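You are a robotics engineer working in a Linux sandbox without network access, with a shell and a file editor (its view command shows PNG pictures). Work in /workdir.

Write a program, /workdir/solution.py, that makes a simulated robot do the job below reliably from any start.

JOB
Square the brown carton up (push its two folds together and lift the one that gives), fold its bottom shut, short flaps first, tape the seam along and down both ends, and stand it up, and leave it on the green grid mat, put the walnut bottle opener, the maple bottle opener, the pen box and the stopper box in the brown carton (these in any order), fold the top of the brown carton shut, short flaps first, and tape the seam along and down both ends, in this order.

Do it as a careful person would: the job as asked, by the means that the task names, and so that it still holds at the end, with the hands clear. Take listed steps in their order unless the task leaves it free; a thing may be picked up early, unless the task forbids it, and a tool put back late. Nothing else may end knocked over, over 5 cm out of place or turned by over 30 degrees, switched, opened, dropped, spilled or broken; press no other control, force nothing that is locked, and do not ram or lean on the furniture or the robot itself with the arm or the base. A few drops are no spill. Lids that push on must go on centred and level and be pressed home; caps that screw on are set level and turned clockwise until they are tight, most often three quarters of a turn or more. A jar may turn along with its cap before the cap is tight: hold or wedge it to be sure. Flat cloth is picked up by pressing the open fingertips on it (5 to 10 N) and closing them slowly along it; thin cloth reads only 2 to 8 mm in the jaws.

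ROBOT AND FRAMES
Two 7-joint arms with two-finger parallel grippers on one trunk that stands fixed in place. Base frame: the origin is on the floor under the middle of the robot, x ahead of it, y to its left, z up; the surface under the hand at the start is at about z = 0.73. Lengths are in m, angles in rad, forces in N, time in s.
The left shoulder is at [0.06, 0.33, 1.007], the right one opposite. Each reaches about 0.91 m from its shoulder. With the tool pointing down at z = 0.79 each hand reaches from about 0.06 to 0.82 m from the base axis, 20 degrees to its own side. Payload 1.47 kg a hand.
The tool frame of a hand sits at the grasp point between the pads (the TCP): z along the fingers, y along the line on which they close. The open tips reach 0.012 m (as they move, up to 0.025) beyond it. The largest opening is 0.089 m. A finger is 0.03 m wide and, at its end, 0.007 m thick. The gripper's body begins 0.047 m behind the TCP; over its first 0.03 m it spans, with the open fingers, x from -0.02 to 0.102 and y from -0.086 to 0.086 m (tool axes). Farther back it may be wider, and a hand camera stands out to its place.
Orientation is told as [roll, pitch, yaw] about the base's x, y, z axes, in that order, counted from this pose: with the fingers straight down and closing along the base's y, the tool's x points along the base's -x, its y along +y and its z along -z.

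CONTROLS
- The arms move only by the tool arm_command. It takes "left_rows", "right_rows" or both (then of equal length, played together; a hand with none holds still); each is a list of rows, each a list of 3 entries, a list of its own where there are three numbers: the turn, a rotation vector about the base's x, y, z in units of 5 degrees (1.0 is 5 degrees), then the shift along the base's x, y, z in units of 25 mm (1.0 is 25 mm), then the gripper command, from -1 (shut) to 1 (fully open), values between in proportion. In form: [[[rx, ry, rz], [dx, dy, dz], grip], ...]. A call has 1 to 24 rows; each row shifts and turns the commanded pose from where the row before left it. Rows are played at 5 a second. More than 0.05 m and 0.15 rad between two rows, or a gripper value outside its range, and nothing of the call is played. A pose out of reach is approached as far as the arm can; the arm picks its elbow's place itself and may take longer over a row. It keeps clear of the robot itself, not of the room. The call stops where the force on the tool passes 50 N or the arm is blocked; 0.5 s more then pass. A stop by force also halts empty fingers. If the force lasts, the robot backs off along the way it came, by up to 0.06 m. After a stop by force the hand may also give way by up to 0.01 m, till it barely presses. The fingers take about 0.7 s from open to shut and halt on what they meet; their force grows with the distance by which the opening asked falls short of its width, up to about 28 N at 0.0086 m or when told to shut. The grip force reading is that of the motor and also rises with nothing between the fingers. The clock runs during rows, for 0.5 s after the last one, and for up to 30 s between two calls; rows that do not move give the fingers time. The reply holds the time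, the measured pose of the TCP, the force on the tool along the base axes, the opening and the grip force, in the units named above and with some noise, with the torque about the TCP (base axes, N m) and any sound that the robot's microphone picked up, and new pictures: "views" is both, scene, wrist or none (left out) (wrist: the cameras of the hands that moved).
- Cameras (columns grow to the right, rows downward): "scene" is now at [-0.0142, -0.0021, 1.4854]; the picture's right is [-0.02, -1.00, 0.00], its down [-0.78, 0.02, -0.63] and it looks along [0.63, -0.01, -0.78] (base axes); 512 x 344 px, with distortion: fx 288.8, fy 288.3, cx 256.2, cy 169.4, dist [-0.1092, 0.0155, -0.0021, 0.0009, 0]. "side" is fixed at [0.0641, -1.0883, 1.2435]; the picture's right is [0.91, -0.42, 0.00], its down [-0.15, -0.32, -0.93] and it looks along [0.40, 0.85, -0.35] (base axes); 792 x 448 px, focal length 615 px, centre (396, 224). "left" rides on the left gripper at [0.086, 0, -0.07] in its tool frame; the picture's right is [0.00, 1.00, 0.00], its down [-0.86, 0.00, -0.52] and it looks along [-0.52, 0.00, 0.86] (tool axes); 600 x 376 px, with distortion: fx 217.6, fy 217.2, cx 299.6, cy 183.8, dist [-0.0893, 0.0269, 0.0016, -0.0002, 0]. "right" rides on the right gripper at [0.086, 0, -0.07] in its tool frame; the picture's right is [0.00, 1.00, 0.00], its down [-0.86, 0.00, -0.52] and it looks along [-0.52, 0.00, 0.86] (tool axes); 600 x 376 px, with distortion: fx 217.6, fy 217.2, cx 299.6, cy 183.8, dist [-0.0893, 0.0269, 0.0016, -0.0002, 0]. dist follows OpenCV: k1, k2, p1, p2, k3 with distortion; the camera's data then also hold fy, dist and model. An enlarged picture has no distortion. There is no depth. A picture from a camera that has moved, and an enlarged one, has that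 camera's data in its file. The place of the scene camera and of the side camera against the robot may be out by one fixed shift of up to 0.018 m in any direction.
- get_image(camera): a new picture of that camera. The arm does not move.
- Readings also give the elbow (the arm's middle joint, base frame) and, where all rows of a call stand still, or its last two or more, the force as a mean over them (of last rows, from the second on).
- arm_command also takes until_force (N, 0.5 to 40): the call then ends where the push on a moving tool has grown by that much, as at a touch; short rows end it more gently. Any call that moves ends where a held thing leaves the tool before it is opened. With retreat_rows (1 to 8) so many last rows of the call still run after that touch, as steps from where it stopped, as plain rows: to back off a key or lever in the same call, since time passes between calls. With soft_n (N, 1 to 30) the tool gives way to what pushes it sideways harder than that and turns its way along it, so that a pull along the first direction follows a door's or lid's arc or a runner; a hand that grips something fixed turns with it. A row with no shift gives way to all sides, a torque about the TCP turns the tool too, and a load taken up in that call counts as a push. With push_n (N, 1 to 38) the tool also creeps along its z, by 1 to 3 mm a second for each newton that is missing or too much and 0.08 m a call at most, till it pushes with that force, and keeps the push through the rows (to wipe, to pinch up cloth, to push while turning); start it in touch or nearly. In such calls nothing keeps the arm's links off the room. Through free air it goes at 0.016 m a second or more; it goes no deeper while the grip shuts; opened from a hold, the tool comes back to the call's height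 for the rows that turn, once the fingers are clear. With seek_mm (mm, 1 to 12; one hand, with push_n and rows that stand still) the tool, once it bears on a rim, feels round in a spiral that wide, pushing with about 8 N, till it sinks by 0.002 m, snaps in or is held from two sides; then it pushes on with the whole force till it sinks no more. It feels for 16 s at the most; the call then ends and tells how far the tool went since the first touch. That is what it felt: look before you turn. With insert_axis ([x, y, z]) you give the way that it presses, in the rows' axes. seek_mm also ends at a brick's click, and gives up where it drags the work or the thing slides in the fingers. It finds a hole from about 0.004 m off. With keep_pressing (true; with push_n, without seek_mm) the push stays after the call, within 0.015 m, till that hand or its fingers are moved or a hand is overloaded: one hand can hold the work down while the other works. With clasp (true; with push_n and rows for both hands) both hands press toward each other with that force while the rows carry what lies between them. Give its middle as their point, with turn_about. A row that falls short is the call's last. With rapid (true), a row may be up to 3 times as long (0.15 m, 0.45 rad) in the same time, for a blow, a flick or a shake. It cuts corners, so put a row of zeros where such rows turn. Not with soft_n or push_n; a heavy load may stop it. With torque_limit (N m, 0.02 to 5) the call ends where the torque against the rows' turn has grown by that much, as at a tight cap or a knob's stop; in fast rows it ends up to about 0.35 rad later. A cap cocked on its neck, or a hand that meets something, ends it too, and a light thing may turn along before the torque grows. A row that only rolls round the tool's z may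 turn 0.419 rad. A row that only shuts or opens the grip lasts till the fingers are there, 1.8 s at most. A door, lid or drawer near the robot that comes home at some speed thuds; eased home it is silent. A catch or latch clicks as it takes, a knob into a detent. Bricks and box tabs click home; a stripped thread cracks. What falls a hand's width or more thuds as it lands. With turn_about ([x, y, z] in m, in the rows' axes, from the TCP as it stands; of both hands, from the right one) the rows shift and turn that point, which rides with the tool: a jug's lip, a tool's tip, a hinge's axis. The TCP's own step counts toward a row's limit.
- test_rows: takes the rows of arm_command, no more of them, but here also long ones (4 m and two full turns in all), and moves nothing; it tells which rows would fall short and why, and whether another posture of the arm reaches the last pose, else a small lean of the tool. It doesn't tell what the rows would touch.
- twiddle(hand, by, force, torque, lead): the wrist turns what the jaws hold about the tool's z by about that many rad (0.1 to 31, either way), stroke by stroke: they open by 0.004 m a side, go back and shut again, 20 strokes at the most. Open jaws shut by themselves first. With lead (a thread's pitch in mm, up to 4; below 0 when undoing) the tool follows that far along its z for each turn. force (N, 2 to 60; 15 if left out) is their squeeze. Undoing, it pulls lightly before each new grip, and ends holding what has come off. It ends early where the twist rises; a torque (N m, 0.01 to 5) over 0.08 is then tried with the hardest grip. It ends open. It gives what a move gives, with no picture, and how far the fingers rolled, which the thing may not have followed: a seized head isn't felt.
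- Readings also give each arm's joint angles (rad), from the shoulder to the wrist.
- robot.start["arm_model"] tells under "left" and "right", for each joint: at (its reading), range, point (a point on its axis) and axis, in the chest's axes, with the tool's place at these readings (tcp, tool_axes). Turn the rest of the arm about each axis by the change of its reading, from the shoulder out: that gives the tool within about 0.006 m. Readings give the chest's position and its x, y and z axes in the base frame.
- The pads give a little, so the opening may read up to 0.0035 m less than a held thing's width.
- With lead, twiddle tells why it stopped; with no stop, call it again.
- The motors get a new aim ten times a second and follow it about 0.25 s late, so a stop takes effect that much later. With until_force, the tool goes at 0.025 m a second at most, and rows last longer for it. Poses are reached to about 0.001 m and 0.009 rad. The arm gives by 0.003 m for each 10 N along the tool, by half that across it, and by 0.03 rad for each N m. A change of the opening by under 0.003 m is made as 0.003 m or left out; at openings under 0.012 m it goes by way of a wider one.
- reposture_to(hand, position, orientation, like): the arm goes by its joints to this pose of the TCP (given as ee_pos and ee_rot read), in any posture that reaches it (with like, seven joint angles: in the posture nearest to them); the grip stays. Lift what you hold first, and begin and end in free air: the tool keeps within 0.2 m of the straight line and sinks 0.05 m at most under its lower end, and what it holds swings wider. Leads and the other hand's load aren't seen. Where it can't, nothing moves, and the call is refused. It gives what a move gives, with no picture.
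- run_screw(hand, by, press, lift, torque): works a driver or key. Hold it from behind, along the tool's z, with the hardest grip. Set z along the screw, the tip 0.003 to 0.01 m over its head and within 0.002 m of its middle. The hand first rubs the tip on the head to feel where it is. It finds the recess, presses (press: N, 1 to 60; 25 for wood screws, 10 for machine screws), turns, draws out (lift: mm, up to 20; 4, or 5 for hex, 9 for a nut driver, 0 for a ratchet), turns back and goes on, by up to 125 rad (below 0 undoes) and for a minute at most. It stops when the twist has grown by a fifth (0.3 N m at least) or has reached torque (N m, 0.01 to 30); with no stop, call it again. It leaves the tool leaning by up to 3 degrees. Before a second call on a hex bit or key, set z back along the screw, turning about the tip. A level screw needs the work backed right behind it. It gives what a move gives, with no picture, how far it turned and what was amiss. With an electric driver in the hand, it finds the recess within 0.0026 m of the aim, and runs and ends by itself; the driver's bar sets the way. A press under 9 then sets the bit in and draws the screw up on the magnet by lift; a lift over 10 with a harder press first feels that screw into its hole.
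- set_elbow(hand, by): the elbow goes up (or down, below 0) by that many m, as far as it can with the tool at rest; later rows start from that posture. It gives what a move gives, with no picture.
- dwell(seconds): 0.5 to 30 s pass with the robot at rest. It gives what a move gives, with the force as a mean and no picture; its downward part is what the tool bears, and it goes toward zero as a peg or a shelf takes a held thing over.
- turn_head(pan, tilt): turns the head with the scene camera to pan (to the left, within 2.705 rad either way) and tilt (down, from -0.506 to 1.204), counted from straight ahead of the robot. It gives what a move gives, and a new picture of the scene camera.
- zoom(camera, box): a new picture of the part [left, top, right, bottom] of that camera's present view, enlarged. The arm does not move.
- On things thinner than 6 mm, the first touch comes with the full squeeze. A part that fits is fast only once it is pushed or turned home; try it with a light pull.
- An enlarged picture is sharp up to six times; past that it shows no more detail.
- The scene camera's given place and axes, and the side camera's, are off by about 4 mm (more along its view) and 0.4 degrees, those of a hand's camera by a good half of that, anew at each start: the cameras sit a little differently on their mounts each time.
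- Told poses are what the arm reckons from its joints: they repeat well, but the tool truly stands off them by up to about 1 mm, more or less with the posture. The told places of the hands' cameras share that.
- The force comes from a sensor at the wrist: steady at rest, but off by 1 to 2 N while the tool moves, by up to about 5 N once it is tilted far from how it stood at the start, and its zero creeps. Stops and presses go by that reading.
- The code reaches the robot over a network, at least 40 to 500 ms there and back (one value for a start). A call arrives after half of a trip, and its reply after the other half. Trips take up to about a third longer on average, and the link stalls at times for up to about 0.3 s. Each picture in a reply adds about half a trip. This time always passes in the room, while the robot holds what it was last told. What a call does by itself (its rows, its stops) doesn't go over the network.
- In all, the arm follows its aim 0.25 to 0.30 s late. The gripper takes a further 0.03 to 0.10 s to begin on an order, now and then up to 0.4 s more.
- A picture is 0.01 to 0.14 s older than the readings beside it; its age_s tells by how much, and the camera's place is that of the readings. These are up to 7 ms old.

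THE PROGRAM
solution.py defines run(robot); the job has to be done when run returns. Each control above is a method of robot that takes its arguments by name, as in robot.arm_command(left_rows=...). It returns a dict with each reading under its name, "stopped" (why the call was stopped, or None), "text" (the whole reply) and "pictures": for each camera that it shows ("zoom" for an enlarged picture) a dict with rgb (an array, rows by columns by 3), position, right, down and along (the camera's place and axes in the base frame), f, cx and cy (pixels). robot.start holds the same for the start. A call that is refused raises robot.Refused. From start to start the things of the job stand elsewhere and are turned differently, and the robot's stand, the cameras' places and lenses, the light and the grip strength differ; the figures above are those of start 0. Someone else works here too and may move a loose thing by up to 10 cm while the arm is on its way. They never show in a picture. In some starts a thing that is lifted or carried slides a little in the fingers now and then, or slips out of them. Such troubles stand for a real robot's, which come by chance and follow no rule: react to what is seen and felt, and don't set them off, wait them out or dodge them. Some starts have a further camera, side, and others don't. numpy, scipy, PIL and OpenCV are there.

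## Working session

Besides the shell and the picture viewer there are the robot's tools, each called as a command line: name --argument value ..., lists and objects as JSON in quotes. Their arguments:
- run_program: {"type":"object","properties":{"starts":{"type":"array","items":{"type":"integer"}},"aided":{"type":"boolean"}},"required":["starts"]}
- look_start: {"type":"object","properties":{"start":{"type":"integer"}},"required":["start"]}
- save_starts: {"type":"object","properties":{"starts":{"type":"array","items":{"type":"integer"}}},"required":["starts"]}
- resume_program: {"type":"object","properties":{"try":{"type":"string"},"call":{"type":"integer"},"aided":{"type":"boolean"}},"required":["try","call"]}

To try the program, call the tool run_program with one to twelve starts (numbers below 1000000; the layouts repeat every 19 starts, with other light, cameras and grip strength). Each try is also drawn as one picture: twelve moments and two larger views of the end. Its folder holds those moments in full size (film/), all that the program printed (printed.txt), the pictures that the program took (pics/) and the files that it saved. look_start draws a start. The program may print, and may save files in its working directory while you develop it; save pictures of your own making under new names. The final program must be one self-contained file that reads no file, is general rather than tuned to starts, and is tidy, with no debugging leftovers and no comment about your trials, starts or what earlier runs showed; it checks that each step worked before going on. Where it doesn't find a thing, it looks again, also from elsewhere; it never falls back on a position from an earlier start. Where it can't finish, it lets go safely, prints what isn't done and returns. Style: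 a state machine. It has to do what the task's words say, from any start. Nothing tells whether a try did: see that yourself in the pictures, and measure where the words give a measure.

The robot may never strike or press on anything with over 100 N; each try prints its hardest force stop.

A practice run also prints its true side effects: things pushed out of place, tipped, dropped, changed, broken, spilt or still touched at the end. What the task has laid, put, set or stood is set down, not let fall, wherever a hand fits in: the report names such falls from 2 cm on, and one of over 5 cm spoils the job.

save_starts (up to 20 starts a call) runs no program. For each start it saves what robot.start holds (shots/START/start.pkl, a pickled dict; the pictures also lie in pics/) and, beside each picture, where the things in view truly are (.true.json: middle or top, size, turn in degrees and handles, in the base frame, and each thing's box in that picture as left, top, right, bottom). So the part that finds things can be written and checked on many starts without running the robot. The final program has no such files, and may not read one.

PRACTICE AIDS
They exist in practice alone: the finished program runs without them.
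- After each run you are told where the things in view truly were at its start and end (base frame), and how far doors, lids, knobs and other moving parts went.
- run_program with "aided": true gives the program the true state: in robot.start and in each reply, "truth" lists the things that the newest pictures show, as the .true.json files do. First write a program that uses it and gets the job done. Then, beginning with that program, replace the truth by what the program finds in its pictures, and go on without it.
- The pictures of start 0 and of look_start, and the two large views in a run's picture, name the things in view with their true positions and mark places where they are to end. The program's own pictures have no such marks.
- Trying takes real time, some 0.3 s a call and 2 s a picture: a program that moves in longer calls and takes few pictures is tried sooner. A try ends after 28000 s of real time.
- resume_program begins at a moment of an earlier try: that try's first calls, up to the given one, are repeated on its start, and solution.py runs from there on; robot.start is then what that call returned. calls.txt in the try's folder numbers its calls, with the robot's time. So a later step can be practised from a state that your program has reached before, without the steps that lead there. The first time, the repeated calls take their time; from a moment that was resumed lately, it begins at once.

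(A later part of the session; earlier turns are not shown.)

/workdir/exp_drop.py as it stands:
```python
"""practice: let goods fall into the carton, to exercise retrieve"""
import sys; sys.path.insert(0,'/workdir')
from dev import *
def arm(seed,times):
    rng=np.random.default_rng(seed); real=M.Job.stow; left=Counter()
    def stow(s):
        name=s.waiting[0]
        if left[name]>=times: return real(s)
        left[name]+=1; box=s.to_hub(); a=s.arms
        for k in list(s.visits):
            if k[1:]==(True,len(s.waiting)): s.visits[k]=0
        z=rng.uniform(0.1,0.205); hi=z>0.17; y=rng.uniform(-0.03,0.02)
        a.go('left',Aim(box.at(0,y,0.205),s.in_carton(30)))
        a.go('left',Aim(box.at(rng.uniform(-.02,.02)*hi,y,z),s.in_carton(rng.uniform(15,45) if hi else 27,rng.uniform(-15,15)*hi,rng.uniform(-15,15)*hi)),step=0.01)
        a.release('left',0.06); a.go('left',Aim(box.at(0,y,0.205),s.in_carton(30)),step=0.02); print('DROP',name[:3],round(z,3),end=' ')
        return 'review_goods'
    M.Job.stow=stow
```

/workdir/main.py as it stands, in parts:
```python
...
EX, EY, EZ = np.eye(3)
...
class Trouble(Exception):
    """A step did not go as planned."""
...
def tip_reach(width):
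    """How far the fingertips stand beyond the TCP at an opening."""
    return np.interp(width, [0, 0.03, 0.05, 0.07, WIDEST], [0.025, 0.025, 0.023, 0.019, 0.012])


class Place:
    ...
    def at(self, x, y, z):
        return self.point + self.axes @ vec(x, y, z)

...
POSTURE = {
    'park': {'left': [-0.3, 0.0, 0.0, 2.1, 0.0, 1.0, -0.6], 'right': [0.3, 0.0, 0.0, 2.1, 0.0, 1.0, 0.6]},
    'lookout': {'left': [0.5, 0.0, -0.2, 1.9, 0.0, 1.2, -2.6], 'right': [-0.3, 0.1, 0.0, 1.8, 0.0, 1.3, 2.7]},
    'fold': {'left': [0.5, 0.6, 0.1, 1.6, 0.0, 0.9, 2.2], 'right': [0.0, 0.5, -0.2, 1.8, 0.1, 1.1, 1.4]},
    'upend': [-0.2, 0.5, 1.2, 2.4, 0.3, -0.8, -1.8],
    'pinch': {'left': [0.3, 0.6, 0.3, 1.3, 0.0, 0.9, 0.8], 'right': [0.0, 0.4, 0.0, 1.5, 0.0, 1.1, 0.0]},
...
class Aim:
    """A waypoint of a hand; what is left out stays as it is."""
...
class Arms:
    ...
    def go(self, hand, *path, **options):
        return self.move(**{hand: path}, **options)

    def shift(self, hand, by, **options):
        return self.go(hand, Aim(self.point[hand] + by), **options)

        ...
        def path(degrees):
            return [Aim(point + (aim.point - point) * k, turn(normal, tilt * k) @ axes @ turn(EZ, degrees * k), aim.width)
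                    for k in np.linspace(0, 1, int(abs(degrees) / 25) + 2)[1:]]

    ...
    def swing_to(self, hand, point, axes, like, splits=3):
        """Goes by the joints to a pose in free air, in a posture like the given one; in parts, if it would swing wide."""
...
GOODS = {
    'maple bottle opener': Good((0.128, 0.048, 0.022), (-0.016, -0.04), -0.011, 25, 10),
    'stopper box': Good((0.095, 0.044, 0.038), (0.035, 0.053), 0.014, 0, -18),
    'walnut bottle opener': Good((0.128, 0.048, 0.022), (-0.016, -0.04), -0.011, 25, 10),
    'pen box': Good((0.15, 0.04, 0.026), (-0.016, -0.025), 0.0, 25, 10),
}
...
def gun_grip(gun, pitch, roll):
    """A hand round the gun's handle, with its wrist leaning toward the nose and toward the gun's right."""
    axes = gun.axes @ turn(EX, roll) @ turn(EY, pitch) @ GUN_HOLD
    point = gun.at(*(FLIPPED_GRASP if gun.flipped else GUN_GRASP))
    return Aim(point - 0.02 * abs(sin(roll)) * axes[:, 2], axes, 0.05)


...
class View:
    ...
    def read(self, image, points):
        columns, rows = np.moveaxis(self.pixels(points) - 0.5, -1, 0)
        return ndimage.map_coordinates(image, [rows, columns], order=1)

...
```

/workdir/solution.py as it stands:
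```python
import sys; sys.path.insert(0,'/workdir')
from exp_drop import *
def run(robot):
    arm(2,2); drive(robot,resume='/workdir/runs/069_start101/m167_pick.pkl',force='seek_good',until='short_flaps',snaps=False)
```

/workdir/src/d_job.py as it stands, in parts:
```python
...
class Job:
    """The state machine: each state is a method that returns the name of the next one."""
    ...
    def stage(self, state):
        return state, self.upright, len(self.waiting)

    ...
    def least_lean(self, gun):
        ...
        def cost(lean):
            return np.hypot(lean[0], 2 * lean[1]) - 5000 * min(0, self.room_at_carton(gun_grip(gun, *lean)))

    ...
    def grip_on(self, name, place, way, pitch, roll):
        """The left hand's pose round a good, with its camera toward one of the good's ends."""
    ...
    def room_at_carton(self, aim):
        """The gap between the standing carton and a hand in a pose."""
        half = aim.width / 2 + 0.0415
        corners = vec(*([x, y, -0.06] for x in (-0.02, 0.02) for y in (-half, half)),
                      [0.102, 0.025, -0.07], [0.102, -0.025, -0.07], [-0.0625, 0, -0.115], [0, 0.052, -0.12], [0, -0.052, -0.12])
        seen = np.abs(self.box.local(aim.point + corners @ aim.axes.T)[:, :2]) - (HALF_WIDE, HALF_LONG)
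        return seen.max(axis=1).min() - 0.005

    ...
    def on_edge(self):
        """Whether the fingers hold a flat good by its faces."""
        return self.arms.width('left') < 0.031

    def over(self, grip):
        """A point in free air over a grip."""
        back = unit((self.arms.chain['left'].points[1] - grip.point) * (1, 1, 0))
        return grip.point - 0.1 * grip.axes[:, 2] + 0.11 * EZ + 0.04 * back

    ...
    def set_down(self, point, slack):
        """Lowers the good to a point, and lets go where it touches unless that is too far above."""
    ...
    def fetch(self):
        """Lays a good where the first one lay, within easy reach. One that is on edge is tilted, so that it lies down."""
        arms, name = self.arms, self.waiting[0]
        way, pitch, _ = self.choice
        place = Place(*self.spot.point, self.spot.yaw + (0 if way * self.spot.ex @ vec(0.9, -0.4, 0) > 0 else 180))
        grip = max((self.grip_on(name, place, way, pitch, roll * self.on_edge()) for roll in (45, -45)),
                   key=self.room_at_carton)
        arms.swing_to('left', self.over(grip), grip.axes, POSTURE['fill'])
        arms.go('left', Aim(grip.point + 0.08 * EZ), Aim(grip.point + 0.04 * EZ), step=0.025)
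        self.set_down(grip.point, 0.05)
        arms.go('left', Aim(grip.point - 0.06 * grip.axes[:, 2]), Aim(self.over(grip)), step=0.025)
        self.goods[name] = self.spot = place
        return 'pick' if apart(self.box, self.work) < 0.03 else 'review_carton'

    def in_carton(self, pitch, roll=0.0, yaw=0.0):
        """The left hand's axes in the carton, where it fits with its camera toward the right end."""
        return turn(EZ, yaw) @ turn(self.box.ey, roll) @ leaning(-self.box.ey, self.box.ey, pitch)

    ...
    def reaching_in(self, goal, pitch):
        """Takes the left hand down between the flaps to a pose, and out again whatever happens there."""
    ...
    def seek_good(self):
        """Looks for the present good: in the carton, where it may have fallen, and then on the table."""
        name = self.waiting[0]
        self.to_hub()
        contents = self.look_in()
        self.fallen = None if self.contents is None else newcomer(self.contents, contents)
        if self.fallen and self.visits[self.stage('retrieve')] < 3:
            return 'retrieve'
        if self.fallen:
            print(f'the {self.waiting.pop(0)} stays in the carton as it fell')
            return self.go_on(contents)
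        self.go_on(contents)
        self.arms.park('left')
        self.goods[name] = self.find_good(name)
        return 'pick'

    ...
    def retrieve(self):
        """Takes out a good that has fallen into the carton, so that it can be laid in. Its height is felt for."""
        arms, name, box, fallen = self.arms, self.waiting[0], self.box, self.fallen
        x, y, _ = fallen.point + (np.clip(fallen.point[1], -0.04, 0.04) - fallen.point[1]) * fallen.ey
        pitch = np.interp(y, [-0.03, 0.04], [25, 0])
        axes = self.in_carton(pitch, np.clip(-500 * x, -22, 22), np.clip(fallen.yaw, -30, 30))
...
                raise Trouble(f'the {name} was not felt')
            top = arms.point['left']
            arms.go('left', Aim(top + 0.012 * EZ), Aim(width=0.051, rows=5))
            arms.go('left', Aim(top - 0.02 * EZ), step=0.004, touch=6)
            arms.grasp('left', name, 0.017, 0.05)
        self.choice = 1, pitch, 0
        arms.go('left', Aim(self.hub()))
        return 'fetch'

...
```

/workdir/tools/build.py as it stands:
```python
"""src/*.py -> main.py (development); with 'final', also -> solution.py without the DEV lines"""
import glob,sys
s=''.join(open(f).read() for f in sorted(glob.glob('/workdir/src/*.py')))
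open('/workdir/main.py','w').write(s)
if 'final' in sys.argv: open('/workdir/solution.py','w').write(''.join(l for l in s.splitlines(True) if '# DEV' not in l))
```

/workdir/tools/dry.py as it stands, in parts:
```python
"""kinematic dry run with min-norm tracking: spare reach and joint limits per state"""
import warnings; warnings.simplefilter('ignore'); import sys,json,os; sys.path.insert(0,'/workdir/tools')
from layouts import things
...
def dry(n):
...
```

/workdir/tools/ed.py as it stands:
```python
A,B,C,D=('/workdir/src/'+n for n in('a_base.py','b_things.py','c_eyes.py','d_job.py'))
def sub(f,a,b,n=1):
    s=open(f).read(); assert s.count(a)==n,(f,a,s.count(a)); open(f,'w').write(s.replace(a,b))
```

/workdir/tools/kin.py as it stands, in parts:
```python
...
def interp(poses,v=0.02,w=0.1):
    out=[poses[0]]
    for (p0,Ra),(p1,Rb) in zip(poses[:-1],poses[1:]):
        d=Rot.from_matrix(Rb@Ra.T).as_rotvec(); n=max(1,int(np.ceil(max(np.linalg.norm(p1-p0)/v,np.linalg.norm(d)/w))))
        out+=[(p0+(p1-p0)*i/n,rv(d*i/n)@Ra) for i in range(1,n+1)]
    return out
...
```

```bash
cd /workdir; X=260 tools/lq | awk '($1+0>=411 && $1+0<=430) || ($1+0>=440 && $1+0<=447) || ($1+0>=474 && $1+0<=481)|| ($1+0>=510 && $1+0<=541)' | grep -v "to_hub\|look_in" | cut -c1-270; W=300 tools/lg | grep -A14 "^523 " | cut -c1-200
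```

```text
411 stow:14 t861 L[0.544 -0.143 0.982] F[-0.2 -0.1 -0.5] w43 map[-11, -38, 18]/10/0 sto[36, 50, 26]/7/0 wal[-2, -15, 231]/0/6 c[0.622, -0.126, 0.78] y-75.0 t90
412 stow:15 t863 L[0.544 -0.143 0.982] F[0.0 -0.1 0.2] w60 map[-9, -37, 18]/11/3 sto[36, 50, 26]/11/0 wal[-52, -28, 29]/8/138 c[0.621, -0.126, 0.78] y-75.0 t90 [map at [547, -184, 748] y-154 t3] [wal at [504, -186, 759] y23 t138] heard: thud
413 stow:15 t864 L[0.548 -0.142 0.985] F[0.6 -0.5 0.2] w60 
423 reaching_in:1670 t878 L[0.554 -0.167 0.985] F[-0.3 0.1 0.0] w0 
424 reaching_in:1672 t884 L[0.511 -0.178 0.861] F[-0.1 0.0 0.1] w0 
425 retrieve:1728 t888 L[0.512 -0.178 0.804] F[1.2 -0.6 0.7] w0 map[-10, -36, 18]/10/3 sto[35, 50, 26]/10/0 wal[-50, -27, 29]/7/144 c[0.619, -0.125, 0.78] y-74.0 t90 TOUCH
426 retrieve:1731 t890 L[0.511 -0.178 0.816] F[-0.2 -0.1 0.1] w51 map[-9, -37, 18]/10/3 sto[36, 50, 26]/11/0 wal[-50, -28, 29]/8/144 c[0.602, -0.129, 0.78] y-75.0 t90 [map at [529, -187, 748] y-155 t3] [sto at [549, -91, 756] y-64 t0] [wal at [487, -189, 759] 
427 retrieve:1732 t892 L[0.514 -0.178 0.792] F[-0.9 0.4 1.6] w51 map[-9, -37, 18]/10/3 sto[36, 50, 26]/11/0 wal[-50, -28, 28]/8/144 c[0.602, -0.129, 0.78] y-75.0 t90 TOUCH
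428 retrieve:1733 t895 L[0.516 -0.18 0.803] F[-0.8 -0.2 12.8] w0 map[2, -36, 19]/16/5 sto[36, 50, 26]/11/0 wal[-44, -32, 27]/10/149 c[0.602, -0.129, 0.78] y-75.0 t90 [map at [539, -183, 749] y-149 t5] [wal at [493, -191, 757] y25 t149]
429 reaching_in:1677 t899 L[0.554 -0.167 0.984] F[-0.1 0.0 -0.1] w0 map[3, -36, 18]/16/0 sto[36, 50, 26]/11/0 wal[-42, -31, 18]/6/177 c[0.602, -0.129, 0.78] y-75.0 t90 [wal at [495, -190, 748] y21 t177]
440 reaching_in:1670 t914 L[0.538 -0.175 0.985] F[0.0 0.2 0.0] w0 
441 reaching_in:1672 t922 L[0.505 -0.185 0.861] F[0.0 -0.1 0.2] w0 
442 retrieve:1728 t926 L[0.505 -0.185 0.787] F[0.1 0.0 0.9] w0  TOUCH
443 retrieve:1731 t928 L[0.505 -0.184 0.799] F[0.3 0.0 0.5] w51 map[3, -35, 18]/16/0 sto[36, 51, 26]/10/0 wal[-42, -30, 18]/5/177 c[0.589, -0.139, 0.78] y-78.0 t90 [map at [524, -189, 748] y-152 t0] [sto at [538, -98, 756] y-68 t0] [wal at [479, -193, 748] y17
444 retrieve:1732 t930 L[0.505 -0.185 0.793] F[-0.4 0.8 1.8] w51 map[3, -36, 18]/15/3 sto[36, 51, 26]/10/0 wal[-42, -30, 18]/5/177 c[0.589, -0.139, 0.78] y-78.0 t90 TOUCH
445 retrieve:1733 t932 L[0.505 -0.185 0.793] F[0.0 0.0 0.1] w0 map[3, -36, 18]/15/0 sto[37, 50, 26]/10/0 wal[-42, -30, 18]/5/177 c[0.589, -0.139, 0.78] y-78.0 t90
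446 reaching_in:1677 t936 L[0.536 -0.177 0.985] F[0.2 -0.3 -0.1] w0 
474 reaching_in:1670 t985 L[0.555 -0.18 0.985] F[0.0 0.0 0.2] w0 
475 reaching_in:1672 t992 L[0.534 -0.185 0.868] F[0.0 -0.1 0.0] w0 
476 reaching_in:1672 t994 L[0.525 -0.187 0.862] F[0.1 0.0 -0.1] w0 
477 retrieve:1728 t996 L[0.526 -0.187 0.819] F[0.9 0.0 0.0] w0 map[3, -37, 18]/15/0 sto[36, 50, 26]/10/0 wal[-42, -30, 18]/6/177 c[0.619, -0.133, 0.78] y-76.0 t90 TOUCH
478 retrieve:1731 t999 L[0.526 -0.187 0.831] F[0.1 0.2 0.0] w51 map[3, -36, 18]/15/0 sto[36, 51, 26]/10/0 wal[-42, -31, 18]/6/177 c[0.607, -0.143, 0.78] y-79.0 t90 [map at [541, -193, 748] y-154 t0] [sto at [557, -101, 756] y-69 t0] [wal at [496, -196, 748] y1
479 retrieve:1732 t1001 L[0.526 -0.187 0.799] F[0.5 0.0 0.3] w51 
480 retrieve:1733 t1004 L[0.525 -0.188 0.799] F[-0.1 0.0 0.1] w0 
481 reaching_in:1677 t1009 L[0.555 -0.179 0.985] F[0.0 0.1 0.0] w0 
516 reaching_in:1670 t1064 L[0.532 -0.151 0.986] F[0.3 0.1 0.2] w0 
517 reaching_in:1672 t1071 L[0.51 -0.156 0.864] F[0.1 0.2 0.3] w0 
518 retrieve:1728 t1074 L[0.511 -0.155 0.824] F[0.4 0.3 1.3] w0 map[3, -36, 18]/15/3 sto[36, 51, 26]/10/0 wal[-42, -31, 18]/6/177 pen[-24, -4, 47]/6/90 c[0.607, -0.143, 0.78] y-79.0 t90 [pen at [509, -166, 777] y-73 t90] TOUCH
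519 retrieve:1731 t1076 L[0.51 -0.155 0.836] F[1.2 0.8 0.1] w51 map[3, -36, 18]/16/3 sto[35, 51, 26]/10/0 wal[-42, -31, 18]/6/177 pen[-24, -3, 47]/2/89 c[0.601, -0.14, 0.78] y-77.0 t90 [sto at [549, -100, 756] y-67 t0] [pen at [503, -166, 777] y-75 t89]
520 retrieve:1732 t1078 L[0.51 -0.155 0.804] F[2.3 0.3 1.5] w51 bt-2 map[3, -37, 18]/16/3 sto[35, 50, 26]/11/0 wal[-42, -32, 18]/6/177 pen[-25, -4, 47]/3/89 c[0.6, -0.139, 0.78] y-77.0 t90 [map at [536, -192, 748] y-151 t3] [wal at [491, -197, 748] y19 t177]
521 retrieve:1733 t1080 L[0.51 -0.155 0.803] F[-0.1 0.1 0.5] w26 map[3, -37, 18]/16/3 sto[35, 51, 26]/11/0 wal[-42, -32, 18]/6/177 pen[-18, -4, 49]/27/78 c[0.6, -0.139, 0.78] y-77.0 t90 [pen at [508, -164, 779] y-140 t78]
522 reaching_in:1677 t1084 L[0.531 -0.152 0.985] F[0.1 0.1 -0.5] w26 map[3, -37, 18]/16/3 sto[35, 51, 26]/11/0 wal[-42, -32, 18]/6/177 pen[7, -10, 233]/0/91 c[0.6, -0.139, 0.78] y-77.0 t90 [pen in [1, -1, 26]]
523 retrieve:1735 t1087 L[0.501 0.172 0.98] F[-0.1 -0.1 -0.7] w26 map[3, -37, 18]/16/3 sto[35, 51, 26]/11/0 wal[-42, -32, 18]/6/177 c[0.6, -0.139, 0.78] y-77.0 t90
524 reposture_to REFUSED it found no way there; nothing moved
525 fetch:1644 t1089 L[0.356 0.404 1.056] F[0.3 -0.2 -0.3] w26 
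526 reposture_to REFUSED it found no way there; nothing moved
527 fetch:1644 t1090 L[0.334 0.403 1.011] F[0.0 -0.1 -0.5] w26 
528 reposture_to REFUSED it found no way there; nothing moved
529 fetch:1644 t1092 L[0.34 0.363 0.997] F[0.0 0.1 -0.2] w26 !J4=3.05 
530 reposture_to REFUSED it found no way there; nothing moved
532 review_goods:967 t1093 L[0.34 0.362 0.98] F[0.4 -0.2 -0.2] w26 !J4=3.09 
533 reposture_to REFUSED it found no way there; nothing moved
534 fetch:1644 t1094 L[0.339 0.329 0.992] F[0.3 0.1 -0.3] w26 !J4=3.15 
535 fetch:1644 t1096 L[0.346 0.294 0.951] F[0.1 -0.1 -0.5] w26 !J4=3.16 
536 fetch:1645 t1098 L[0.448 0.25 0.812] F[0.2 0.1 -0.2] w26 
537 set_down:1629 t1099 L[0.448 0.25 0.813] F[0.2 -0.1 -0.3] w26 
538 set_down:1630 t1103 L[0.448 0.25 0.774] F[0.6 0.2 0.6] w26  TOUCH
539 set_down:1635 t1104 L[0.448 0.25 0.774] F[0.2 -0.2 0.3] w35  [pen at [462, 240, 753] y-13 t137]
540 fetch:1647 t1108 L[0.345 0.294 0.95] F[0.1 0.0 0.2] w35  [pen at [443, 245, 743] y-14 t180]
541 pick:1594 t1110 L[0.499 0.498 1.046] F[0.5 -0.2 0.4] w35 
523 retrieve:1735 t1087 L[0.501 0.172 0.98] F[-0.1 -0.1 -0.7] w26 bb89 fb89 lb89 lw89 rb89? map[3, -37, 18]/16/3 sto[35, 51, 26]/11/0 wal[-42, -32, 18]/6/177 c[0.6, -0.139, 0.78] y-77.0 t90
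== fetch
524 reposture_to REFUSED it found no way there; nothing moved
525 fetch:1644 t1089 L[0.356 0.404 1.056] F[0.3 -0.2 -0.3] w26 q[0.2 -1.1 -0.5 2.7 -0.3 1.1 -1.5] e[-0.17 0.41 1.18] 
526 reposture_to REFUSED it found no way there; nothing moved
527 fetch:1644 t1090 L[0.334 0.403 1.011] F[0.0 -0.1 -0.5] w26 q[0.4 -1.6 -0.8 2.9 -0.7 1.1 -1.4] e[-0.2 0.47 1.04] 
528 reposture_to REFUSED it found no way there; nothing moved
529 fetch:1644 t1092 L[0.34 0.363 0.997] F[0.0 0.1 -0.2] w26 !J4=3.05 q[0.2 -1.6 -0.8 3.1 -0.6 0.9 -1.6] e[-0.22 0.44 1.03] 
530 reposture_to REFUSED it found no way there; nothing moved
!! fetch: it found no way there; nothing moved
== review_goods
532 review_goods:967 t1093 L[0.34 0.362 0.98] F[0.4 -0.2 -0.2] w26 !J4=3.09 
== fetch
533 reposture_to REFUSED it found no way there; nothing moved
534 fetch:1644 t1094 L[0.339 0.329 0.992] F[0.3 0.1 -0.3] w26 !J4=3.15 q[0.2 -1.7 -0.9 3.1 -0.6 0.9 -1.6] e[-0.22 0.43 1.0] 
```

```bash
cd /workdir && tools/py - <<'E'
import sys,pickle; sys.path.insert(0,'/workdir/tools')
from ed import *
s=open(D).read()
a=s.index("        pitch = np.interp(y, [-0.03"); b=s.index("            top = arms.point['left']")
s=s[:a]+'''        pitch, yaw = np.interp(y, [-0.03, 0.04], [25, 0]), np.clip(fallen.yaw, -30, 30)
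        axes = min((self.in_carton(pitch, roll, yaw) for roll in range(-20, 21)), key=lambda axes: abs(x - 0.09 * axes[:, 2] @ box.ex))
        with self.reaching_in(Aim(box.at(x, y, 0.06) - tip_reach(0) * axes[:, 2], axes, 0), pitch):
            if not arms.shift('left', -0.1 * EZ, step=0.005, touch=3):
                raise Trouble(f'the {name} was not felt')
            if abs(x) > 0.008 + GOODS[name].size[2]:
                arms.shift('left', -0.0015 * EZ)
                arms.shift('left', -0.8 * x * box.ex, step=0.004)
                arms.shift('left', 0.03 * EZ)
                raise Trouble(f'the {name} had to be drawn away from the wall')
'''+s[b:]
open(D,'w').write(s)
sub(D,"self.visits[self.stage('retrieve')] < 3","self.visits[self.stage('retrieve')] < 4")
sub(D,'''        grip = max((self.grip_on(name, place, way, pitch, roll * self.on_edge()) for roll in (45, -45)),
                   key=self.room_at_carton)
        arms.swing_to('left', self.over(grip), grip.axes, POSTURE['fill'])
        arms.go('left', Aim(grip.point + 0.08 * EZ), Aim(grip.point + 0.04 * EZ), step=0.025)
        self.set_down(grip.point, 0.05)
        arms.go('left', Aim(grip.point - 0.06 * grip.axes[:, 2]), Aim(self.over(grip)), step=0.025)
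''','''        level, *tilted = (self.grip_on(name, place, way, pitch, roll) for roll in (0, 45, -45))
        grip = max(tilted, key=self.room_at_carton) if self.on_edge() else level
        arms.swing_to('left', self.over(level), level.axes, POSTURE['fill'])
        arms.go('left', Aim(grip.point + 0.08 * EZ), Aim(grip.point + 0.04 * EZ, grip.axes), step=0.025)
        self.set_down(grip.point, 0.05)
        arms.go('left', Aim(grip.point - 0.06 * grip.axes[:, 2]), Aim(self.over(level), level.axes), step=0.025)
''')
E
python3 tools/build.py; sed -i 's/arm(2,2)/arm(3,2)/' solution.py; sed -i 's/z=rng.uniform(0.1,0.205); hi=z>0.17/z=rng.uniform(0.15,0.205); hi=z>0.17/' exp_drop.py
```

```text
(no output)
```

resume_program --try "069_start101" --call 167 --aided true

```text
start 101: the program ran to its end; ended at 1247 s after 456 calls; force stops 0; side effects: order stopper was dropped, not set down; order pen was dropped, not set down; picture: runs/074_start101/film.png
truly, at the start (base frame, m): brown carton middle [0.548, -0.13, 0.732], turned -67.0 degrees; green grid mat top [0.538, -0.21, 0.73], turned -90.0 degrees; walnut bottle opener middle [0.474, 0.089, 0.741], turned -154.0 degrees; brown carton inside top [0.509, -0.147, 0.808], turned -67.0 degrees; maple bottle opener middle [0.463, 0.24, 0.741], turned 170.0 degrees; pen box middle [0.575, 0.112, 0.743], turned -167.0 degrees; stopper box middle [0.829, 0.031, 0.749], turned -12.0 degrees; brown carton back bottom flap middle [0.526, -0.302, 0.741], turned to 0.0 degrees (shut 90.0, open 0.0); brown carton right bottom flap middle [0.544, -0.333, 0.734], turned to -0.0 degrees (shut 90.0, open 0.0); red tape gun middle [0.538, -0.48, 0.759], turned -4.0 degrees; brown carton back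 wall middle [0.606, -0.268, 0.741], turned to 178.0 degrees (shut 90.0, open 0.0); brown carton back top flap middle [0.686, -0.235, 0.741], turned to 0.0 degrees (shut 90.0, open 0.0); brown carton front bottom flap middle [0.468, -0.164, 0.732], turned to 0.0 degrees (shut 90.0, open 0.0); brown carton left bottom flap middle [0.458, -0.13, 0.738], turned to 0.0 degrees (shut 90.0, open 0.0); carton leaflet middle [0.864, -0.351, 0.863], turned -103.0 degrees; brown carton left wall middle [0.534, -0.098, 0.738], turned to 2.0 degrees (shut 90.0, open 0.0)
truly, at the end (base frame, m): brown carton middle [0.627, -0.129, 0.78], turned -79.0 degrees; green grid mat top [0.538, -0.21, 0.73], turned -90.0 degrees; walnut bottle opener middle [0.556, -0.181, 0.777], turned 15.0 degrees; brown carton inside top [0.552, -0.144, 0.738], turned -79.0 degrees; maple bottle opener middle [0.555, -0.179, 0.748], turned 8.0 degrees; pen box middle [0.619, -0.165, 0.758], turned 151.0 degrees; stopper box middle [0.5, -0.133, 0.755], turned -78.0 degrees; red tape gun middle [0.538, -0.48, 0.759], turned -4.0 degrees; catcher bottom middle [0.588, 0.627, 0.762], turned -90.0 degrees
truly, parts that move: brown carton back bottom flap turns from 90 (shut) to 0 (open) degrees: 0 at the start, 0 to 90.1 on the way, 89.8 at the end; brown carton right bottom flap turns from 90 (shut) to 0 (open) degrees: -0 at the start, -0 to 89.8 on the way, 89.7 at the end; brown carton back wall turns from 90 (shut) to 0 (open) degrees: 178 at the start, 90.2 to 178 on the way, 90.2 at the end; brown carton back top flap turns from 90 (shut) to 0 (open) degrees: 0 at the start, -1.9 to 0.8 on the way, -1.4 at the end; brown carton front bottom flap turns from 90 (shut) to 0 (open) degrees: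 0 at the start, 0 to 90.1 on the way, 89.8 at the end; brown carton left bottom flap turns from 90 (shut) to 0 (open) degrees: 0 at the start, 0 to 89.8 on the way, 89.7 at the end; brown carton left wall turns from 90 (shut) to 0 (open) degrees: 2 at the start, 2 to 89.8 on the way, 89.8 at the end; brown carton left top flap turns from 90 (shut) to 0 (open) degrees: -1.1 at the start, -1.1 to -1 on the way, -1 at the end
167:seek_good 174:pick 181:stow DROP map 0.155 187:review_goods 187:review_carton 192:seek_good 196:retrieve 204:fetch 210:pick 217:stow DROP map 0.174 223:review_goods 223:review_carton 228:seek_good 232:retrieve 240:fetch 246:pick !! pick: the maple bottle opener slipped out of the left hand
254:review_goods 254:review_carton 259:seek_good 266:pick 273:stow 285:pick 292:fetch 299:pick 306:stow DROP sto 0.178 312:review_goods 312:review_carton 317:seek_good 321:retrieve 329:fetch 337:pick 344:stow DROP sto 0.186 350:review_goods 350:review_carton 355:seek_good 359:retrieve !! retrieve: the stopper box had to be drawn away from the wall
367:review_goods 367:review_carton 372:seek_good 376:retrieve !! retrieve: the stopper box had to be drawn away from the wall
384:review_goods 384:review_carton 389:seek_good 393:retrieve !! retrieve: the stopper box had to be drawn away from the wall
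401:review_goods 401:review_carton 406:seek_good 410:retrieve !! retrieve: the stopper box had to be drawn away from the wall
418:review_goods 418:review_carton 423:seek_good !! the stopper box stays in the carton as it fell
429:pick 436:stow DROP wal 0.167 442:review_goods 442:review_carton 447:seek_good 451:retrieve 459:fetch 467:pick 471:pick 478:stow DROP wal 0.152 484:review_goods 484:review_carton 489:seek_good 493:retrieve 501:fetch 509:pick 516:stow 530:pick 537:stow DROP pen 0.201 543:review_goods 543:review_carton 548:seek_good 552:retrieve !! retrieve: the pen box had to be drawn away from the wall
560:review_goods 560:review_carton 565:seek_good 569:retrieve !! retrieve: the pen box had to be drawn away from the wall
577:review_goods 577:review_carton 582:seek_good 586:retrieve !! retrieve: the pen box had to be drawn away from the wall
594:review_goods 594:review_carton 599:seek_good 603:retrieve !! retrieve: the pen box had to be drawn away from the wall
611:review_goods 611:review_carton 616:seek_good !! the pen box stays in the carton as it fell
real 647
```

```bash
cd /workdir && X=330 tools/lq | awk '($1+0>=349 && $1+0<=383) || ($1+0>=542 && $1+0<=560)' | grep -v "to_hub\|look_in" | sed 's/\[[a-z]* at [^]]*\][^]]*\]//g' | cut -c1-220
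```

```text
349 stow:15 t741 L[0.539 -0.147 0.966] F[0.0 0.1 0.0] w60 map[-4, -33, 18]/11/3 sto[-49, 15, 44]/0/113 c[0.62, -0.132, 0.78] y-76.0 t90  heard: thud
350 stow:15 t743 L[0.548 -0.144 0.984] F[0.0 0.1 0.0] w60 
360 reaching_in:1670 t758 L[0.542 -0.132 0.986] F[0.0 -0.1 0.1] w0 
361 reaching_in:1672 t764 L[0.504 -0.138 0.863] F[-0.1 0.4 -0.1] w0 
362 retrieve:1728 t767 L[0.504 -0.139 0.825] F[-0.2 -0.4 0.7] w0 map[-4, -33, 18]/11/3 sto[-49, 14, 44]/0/113 c[0.62, -0.132, 0.78] y-76.0 t90 TOUCH
363 retrieve:1731 t768 L[0.504 -0.138 0.824] F[0.0 -0.7 2.4] w0 map[-4, -33, 19]/11/4 sto[-49, 15, 44]/0/110 c[0.62, -0.132, 0.78] y-76.0 t90
364 retrieve:1732 t771 L[0.539 -0.13 0.823] F[-0.7 -0.8 0.9] w0 map[-4, -33, 18]/10/3 sto[-49, 18, 44]/0/111 c[0.622, -0.131, 0.78] y-76.0 t90
365 retrieve:1733 t772 L[0.54 -0.129 0.854] F[0.2 0.0 0.5] w0 map[-4, -32, 18]/10/3 sto[-49, 19, 44]/0/111 c[0.622, -0.132, 0.78] y-76.0 t90
366 reaching_in:1677 t776 L[0.541 -0.132 0.985] F[0.0 0.0 0.0] w0 
377 reaching_in:1670 t790 L[0.544 -0.13 0.986] F[0.1 0.0 0.3] w0 
378 reaching_in:1672 t797 L[0.504 -0.133 0.864] F[-0.3 0.0 0.0] w0 
379 retrieve:1728 t799 L[0.504 -0.133 0.823] F[-0.4 -0.1 1.6] w0 map[-5, -32, 18]/10/3 sto[-49, 19, 43]/0/111 c[0.622, -0.132, 0.78] y-76.0 t90 TOUCH
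380 retrieve:1731 t800 L[0.504 -0.133 0.823] F[0.2 -0.3 2.7] w0 map[-5, -32, 19]/10/4 sto[-49, 19, 43]/0/110 c[0.622, -0.132, 0.78] y-76.0 t90
381 retrieve:1732 t803 L[0.54 -0.124 0.821] F[-1.0 -0.4 0.1] w0 map[-4, -33, 18]/10/3 sto[-48, 21, 43]/0/116 c[0.624, -0.132, 0.78] y-77.0 t90 
382 retrieve:1733 t805 L[0.541 -0.124 0.851] F[0.1 -0.1 0.4] w0 map[-4, -33, 18]/10/3 sto[-48, 21, 43]/0/116 c[0.624, -0.132, 0.78] y-77.0 t90
383 reaching_in:1677 t809 L[0.543 -0.13 0.984] F[0.2 -0.1 -0.1] w0 
542 stow:15 t1106 L[0.56 -0.162 0.982] F[0.1 0.1 0.2] w60 map[-3, -35, 18]/-3/0 sto[-48, 20, 25]/1/177 wal[-3, -37, 47]/4/20 pen[62, -34, 27]/-45/90 c[0.627, -0.129, 0.78] y-79.0 t90  
543 stow:15 t1107 L[0.555 -0.163 0.986] F[-0.1 0.1 0.3] w60 
553 reaching_in:1670 t1123 L[0.557 -0.164 0.985] F[0.1 0.2 0.4] w0 
554 reaching_in:1672 t1130 L[0.603 -0.156 0.863] F[-0.3 -0.3 2.7] w0 map[-3, -35, 18]/-3/0 sto[-47, 20, 25]/1/177 wal[-2, -38, 47]/4/21 pen[62, -34, 27]/-42/90 c[0.627, -0.129, 0.78] y-79.0 t90 
555 retrieve:1728 t1131 L[0.603 -0.156 0.863] F[-0.9 -0.5 1.6] w0 map[-3, -35, 18]/-3/0 sto[-47, 20, 25]/1/177 wal[-2, -38, 47]/4/21 pen[62, -34, 27]/-43/90 c[0.627, -0.129, 0.78] y-79.0 t90 TOUCH
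556 retrieve:1731 t1132 L[0.603 -0.155 0.862] F[-0.5 -1.5 2.4] w0 
557 retrieve:1732 t1135 L[0.561 -0.163 0.861] F[0.0 0.1 0.3] w0 map[-3, -35, 18]/-3/0 sto[-48, 20, 25]/1/177 wal[-3, -37, 47]/4/20 pen[62, -34, 27]/-43/90 c[0.627, -0.129, 0.78] y-79.0 t90 
558 retrieve:1733 t1136 L[0.56 -0.163 0.892] F[0.0 0.0 0.4] w0 
559 reaching_in:1677 t1138 L[0.558 -0.164 0.985] F[0.0 -0.2 0.3] w0 
```

```bash
cd /workdir; tools/py - <<'E'
import sys,pickle; sys.path.insert(0,'/workdir/tools')
from ed import *
s=open(D).read()
a=s.index("            if abs(x) > 0.008 + GOODS"); b=s.index("            top = arms.point['left']")
open(D,'w').write(s[:a]+s[b:])
sub(D,"self.visits[self.stage('retrieve')] < 4","self.visits[self.stage('retrieve')] < 3")
sub(D,"- 5000 * min(0, self.room_at_carton(gun_grip(gun, *lean)))","+ 8000 * max(0, 0.008 - self.room_at_carton(gun_grip(gun, *lean)))")
E
python3 tools/build.py; cp tmp/wrapper.py solution.py; cat solution.py; cat > tmp/l1.py <<'E'
import sys,json; sys.path.insert(0,'/workdir/tools')
import dry
from dry import *
real=M.Job.least_lean
def ll(s,g):
    r=real(s,g); print('lean',r,round(s.room_at_carton(gun_grip(g,0,0)),3),end=' '); M.Job.least_lean=real; return r
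for n in range(19): M.Job.least_lean=ll; dry(n)
E
tools/py tmp/l1.py | cut -c1-60
```

```text
import sys; sys.path.insert(0,'/workdir')
from dev import *
def run(robot): drive(robot,snaps=False)
lean (0, 0) 0.187 0 [ 0.55 -0.15] 44 [] 
lean (0, 0) 0.239 1 [ 0.55 -0.15] 44 [] 
lean (0, 0) 0.207 2 [ 0.596 -0.192] 47 ['drag', 'fetch sto']
lean (0, 0) 0.052 3 [ 0.55 -0.15] 47 ['drag'] 
lean (0, 0) 0.084 4 [ 0.55 -0.1 ] 46 [] 
lean (0, 0) 0.185 5 [ 0.55 -0.15] 44 [] 
lean (0, 0) 0.125 6 [ 0.55 -0.15] 47 ['fetch sto'] 
lean (0, 0) 0.088 7 [ 0.596 -0.15 ] 45 ['drag'] 
lean (0, 0) 0.111 8 [ 0.55 -0.15] 45 [] 
lean (0, 0) 0.183 9 [ 0.55  -0.179] 45 ['drag'] 
lean (0, 0) 0.074 10 [ 0.528 -0.1  ] 48 ['drag'] 
lean (0, 0) 0.087 11 [ 0.55 -0.1 ] 47 [] picksto:1595 lreach
lean (0, 0) 0.218 12 [ 0.55 -0.17] 48 ['fetch sto'] 
lean (0, 0) 0.112 13 [ 0.55 -0.15] 46 ['fetch sto'] 
lean (0, 0) 0.181 14 [ 0.55 -0.15] 45 ['drag'] 
lean (0, 0) 0.192 15 [ 0.55 -0.15] 46 ['fetch sto'] 
lean (0, 0) 0.136 16 [ 0.55 -0.15] 48 ['drag', 'fetch sto'] 
lean (0, 0) 0.169 17 [ 0.55  -0.165] 44 [] 
lean (0, 0) 0.173 18 [ 0.596 -0.15 ] 46 ['fetch pen'] 
```

```bash
cd /workdir && cat solution.py && python3 tools/build.py && wc -l main.py
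```

```text
import sys; sys.path.insert(0,'/workdir')
from dev import *
def run(robot): drive(robot,snaps=False)
1747 main.py
```

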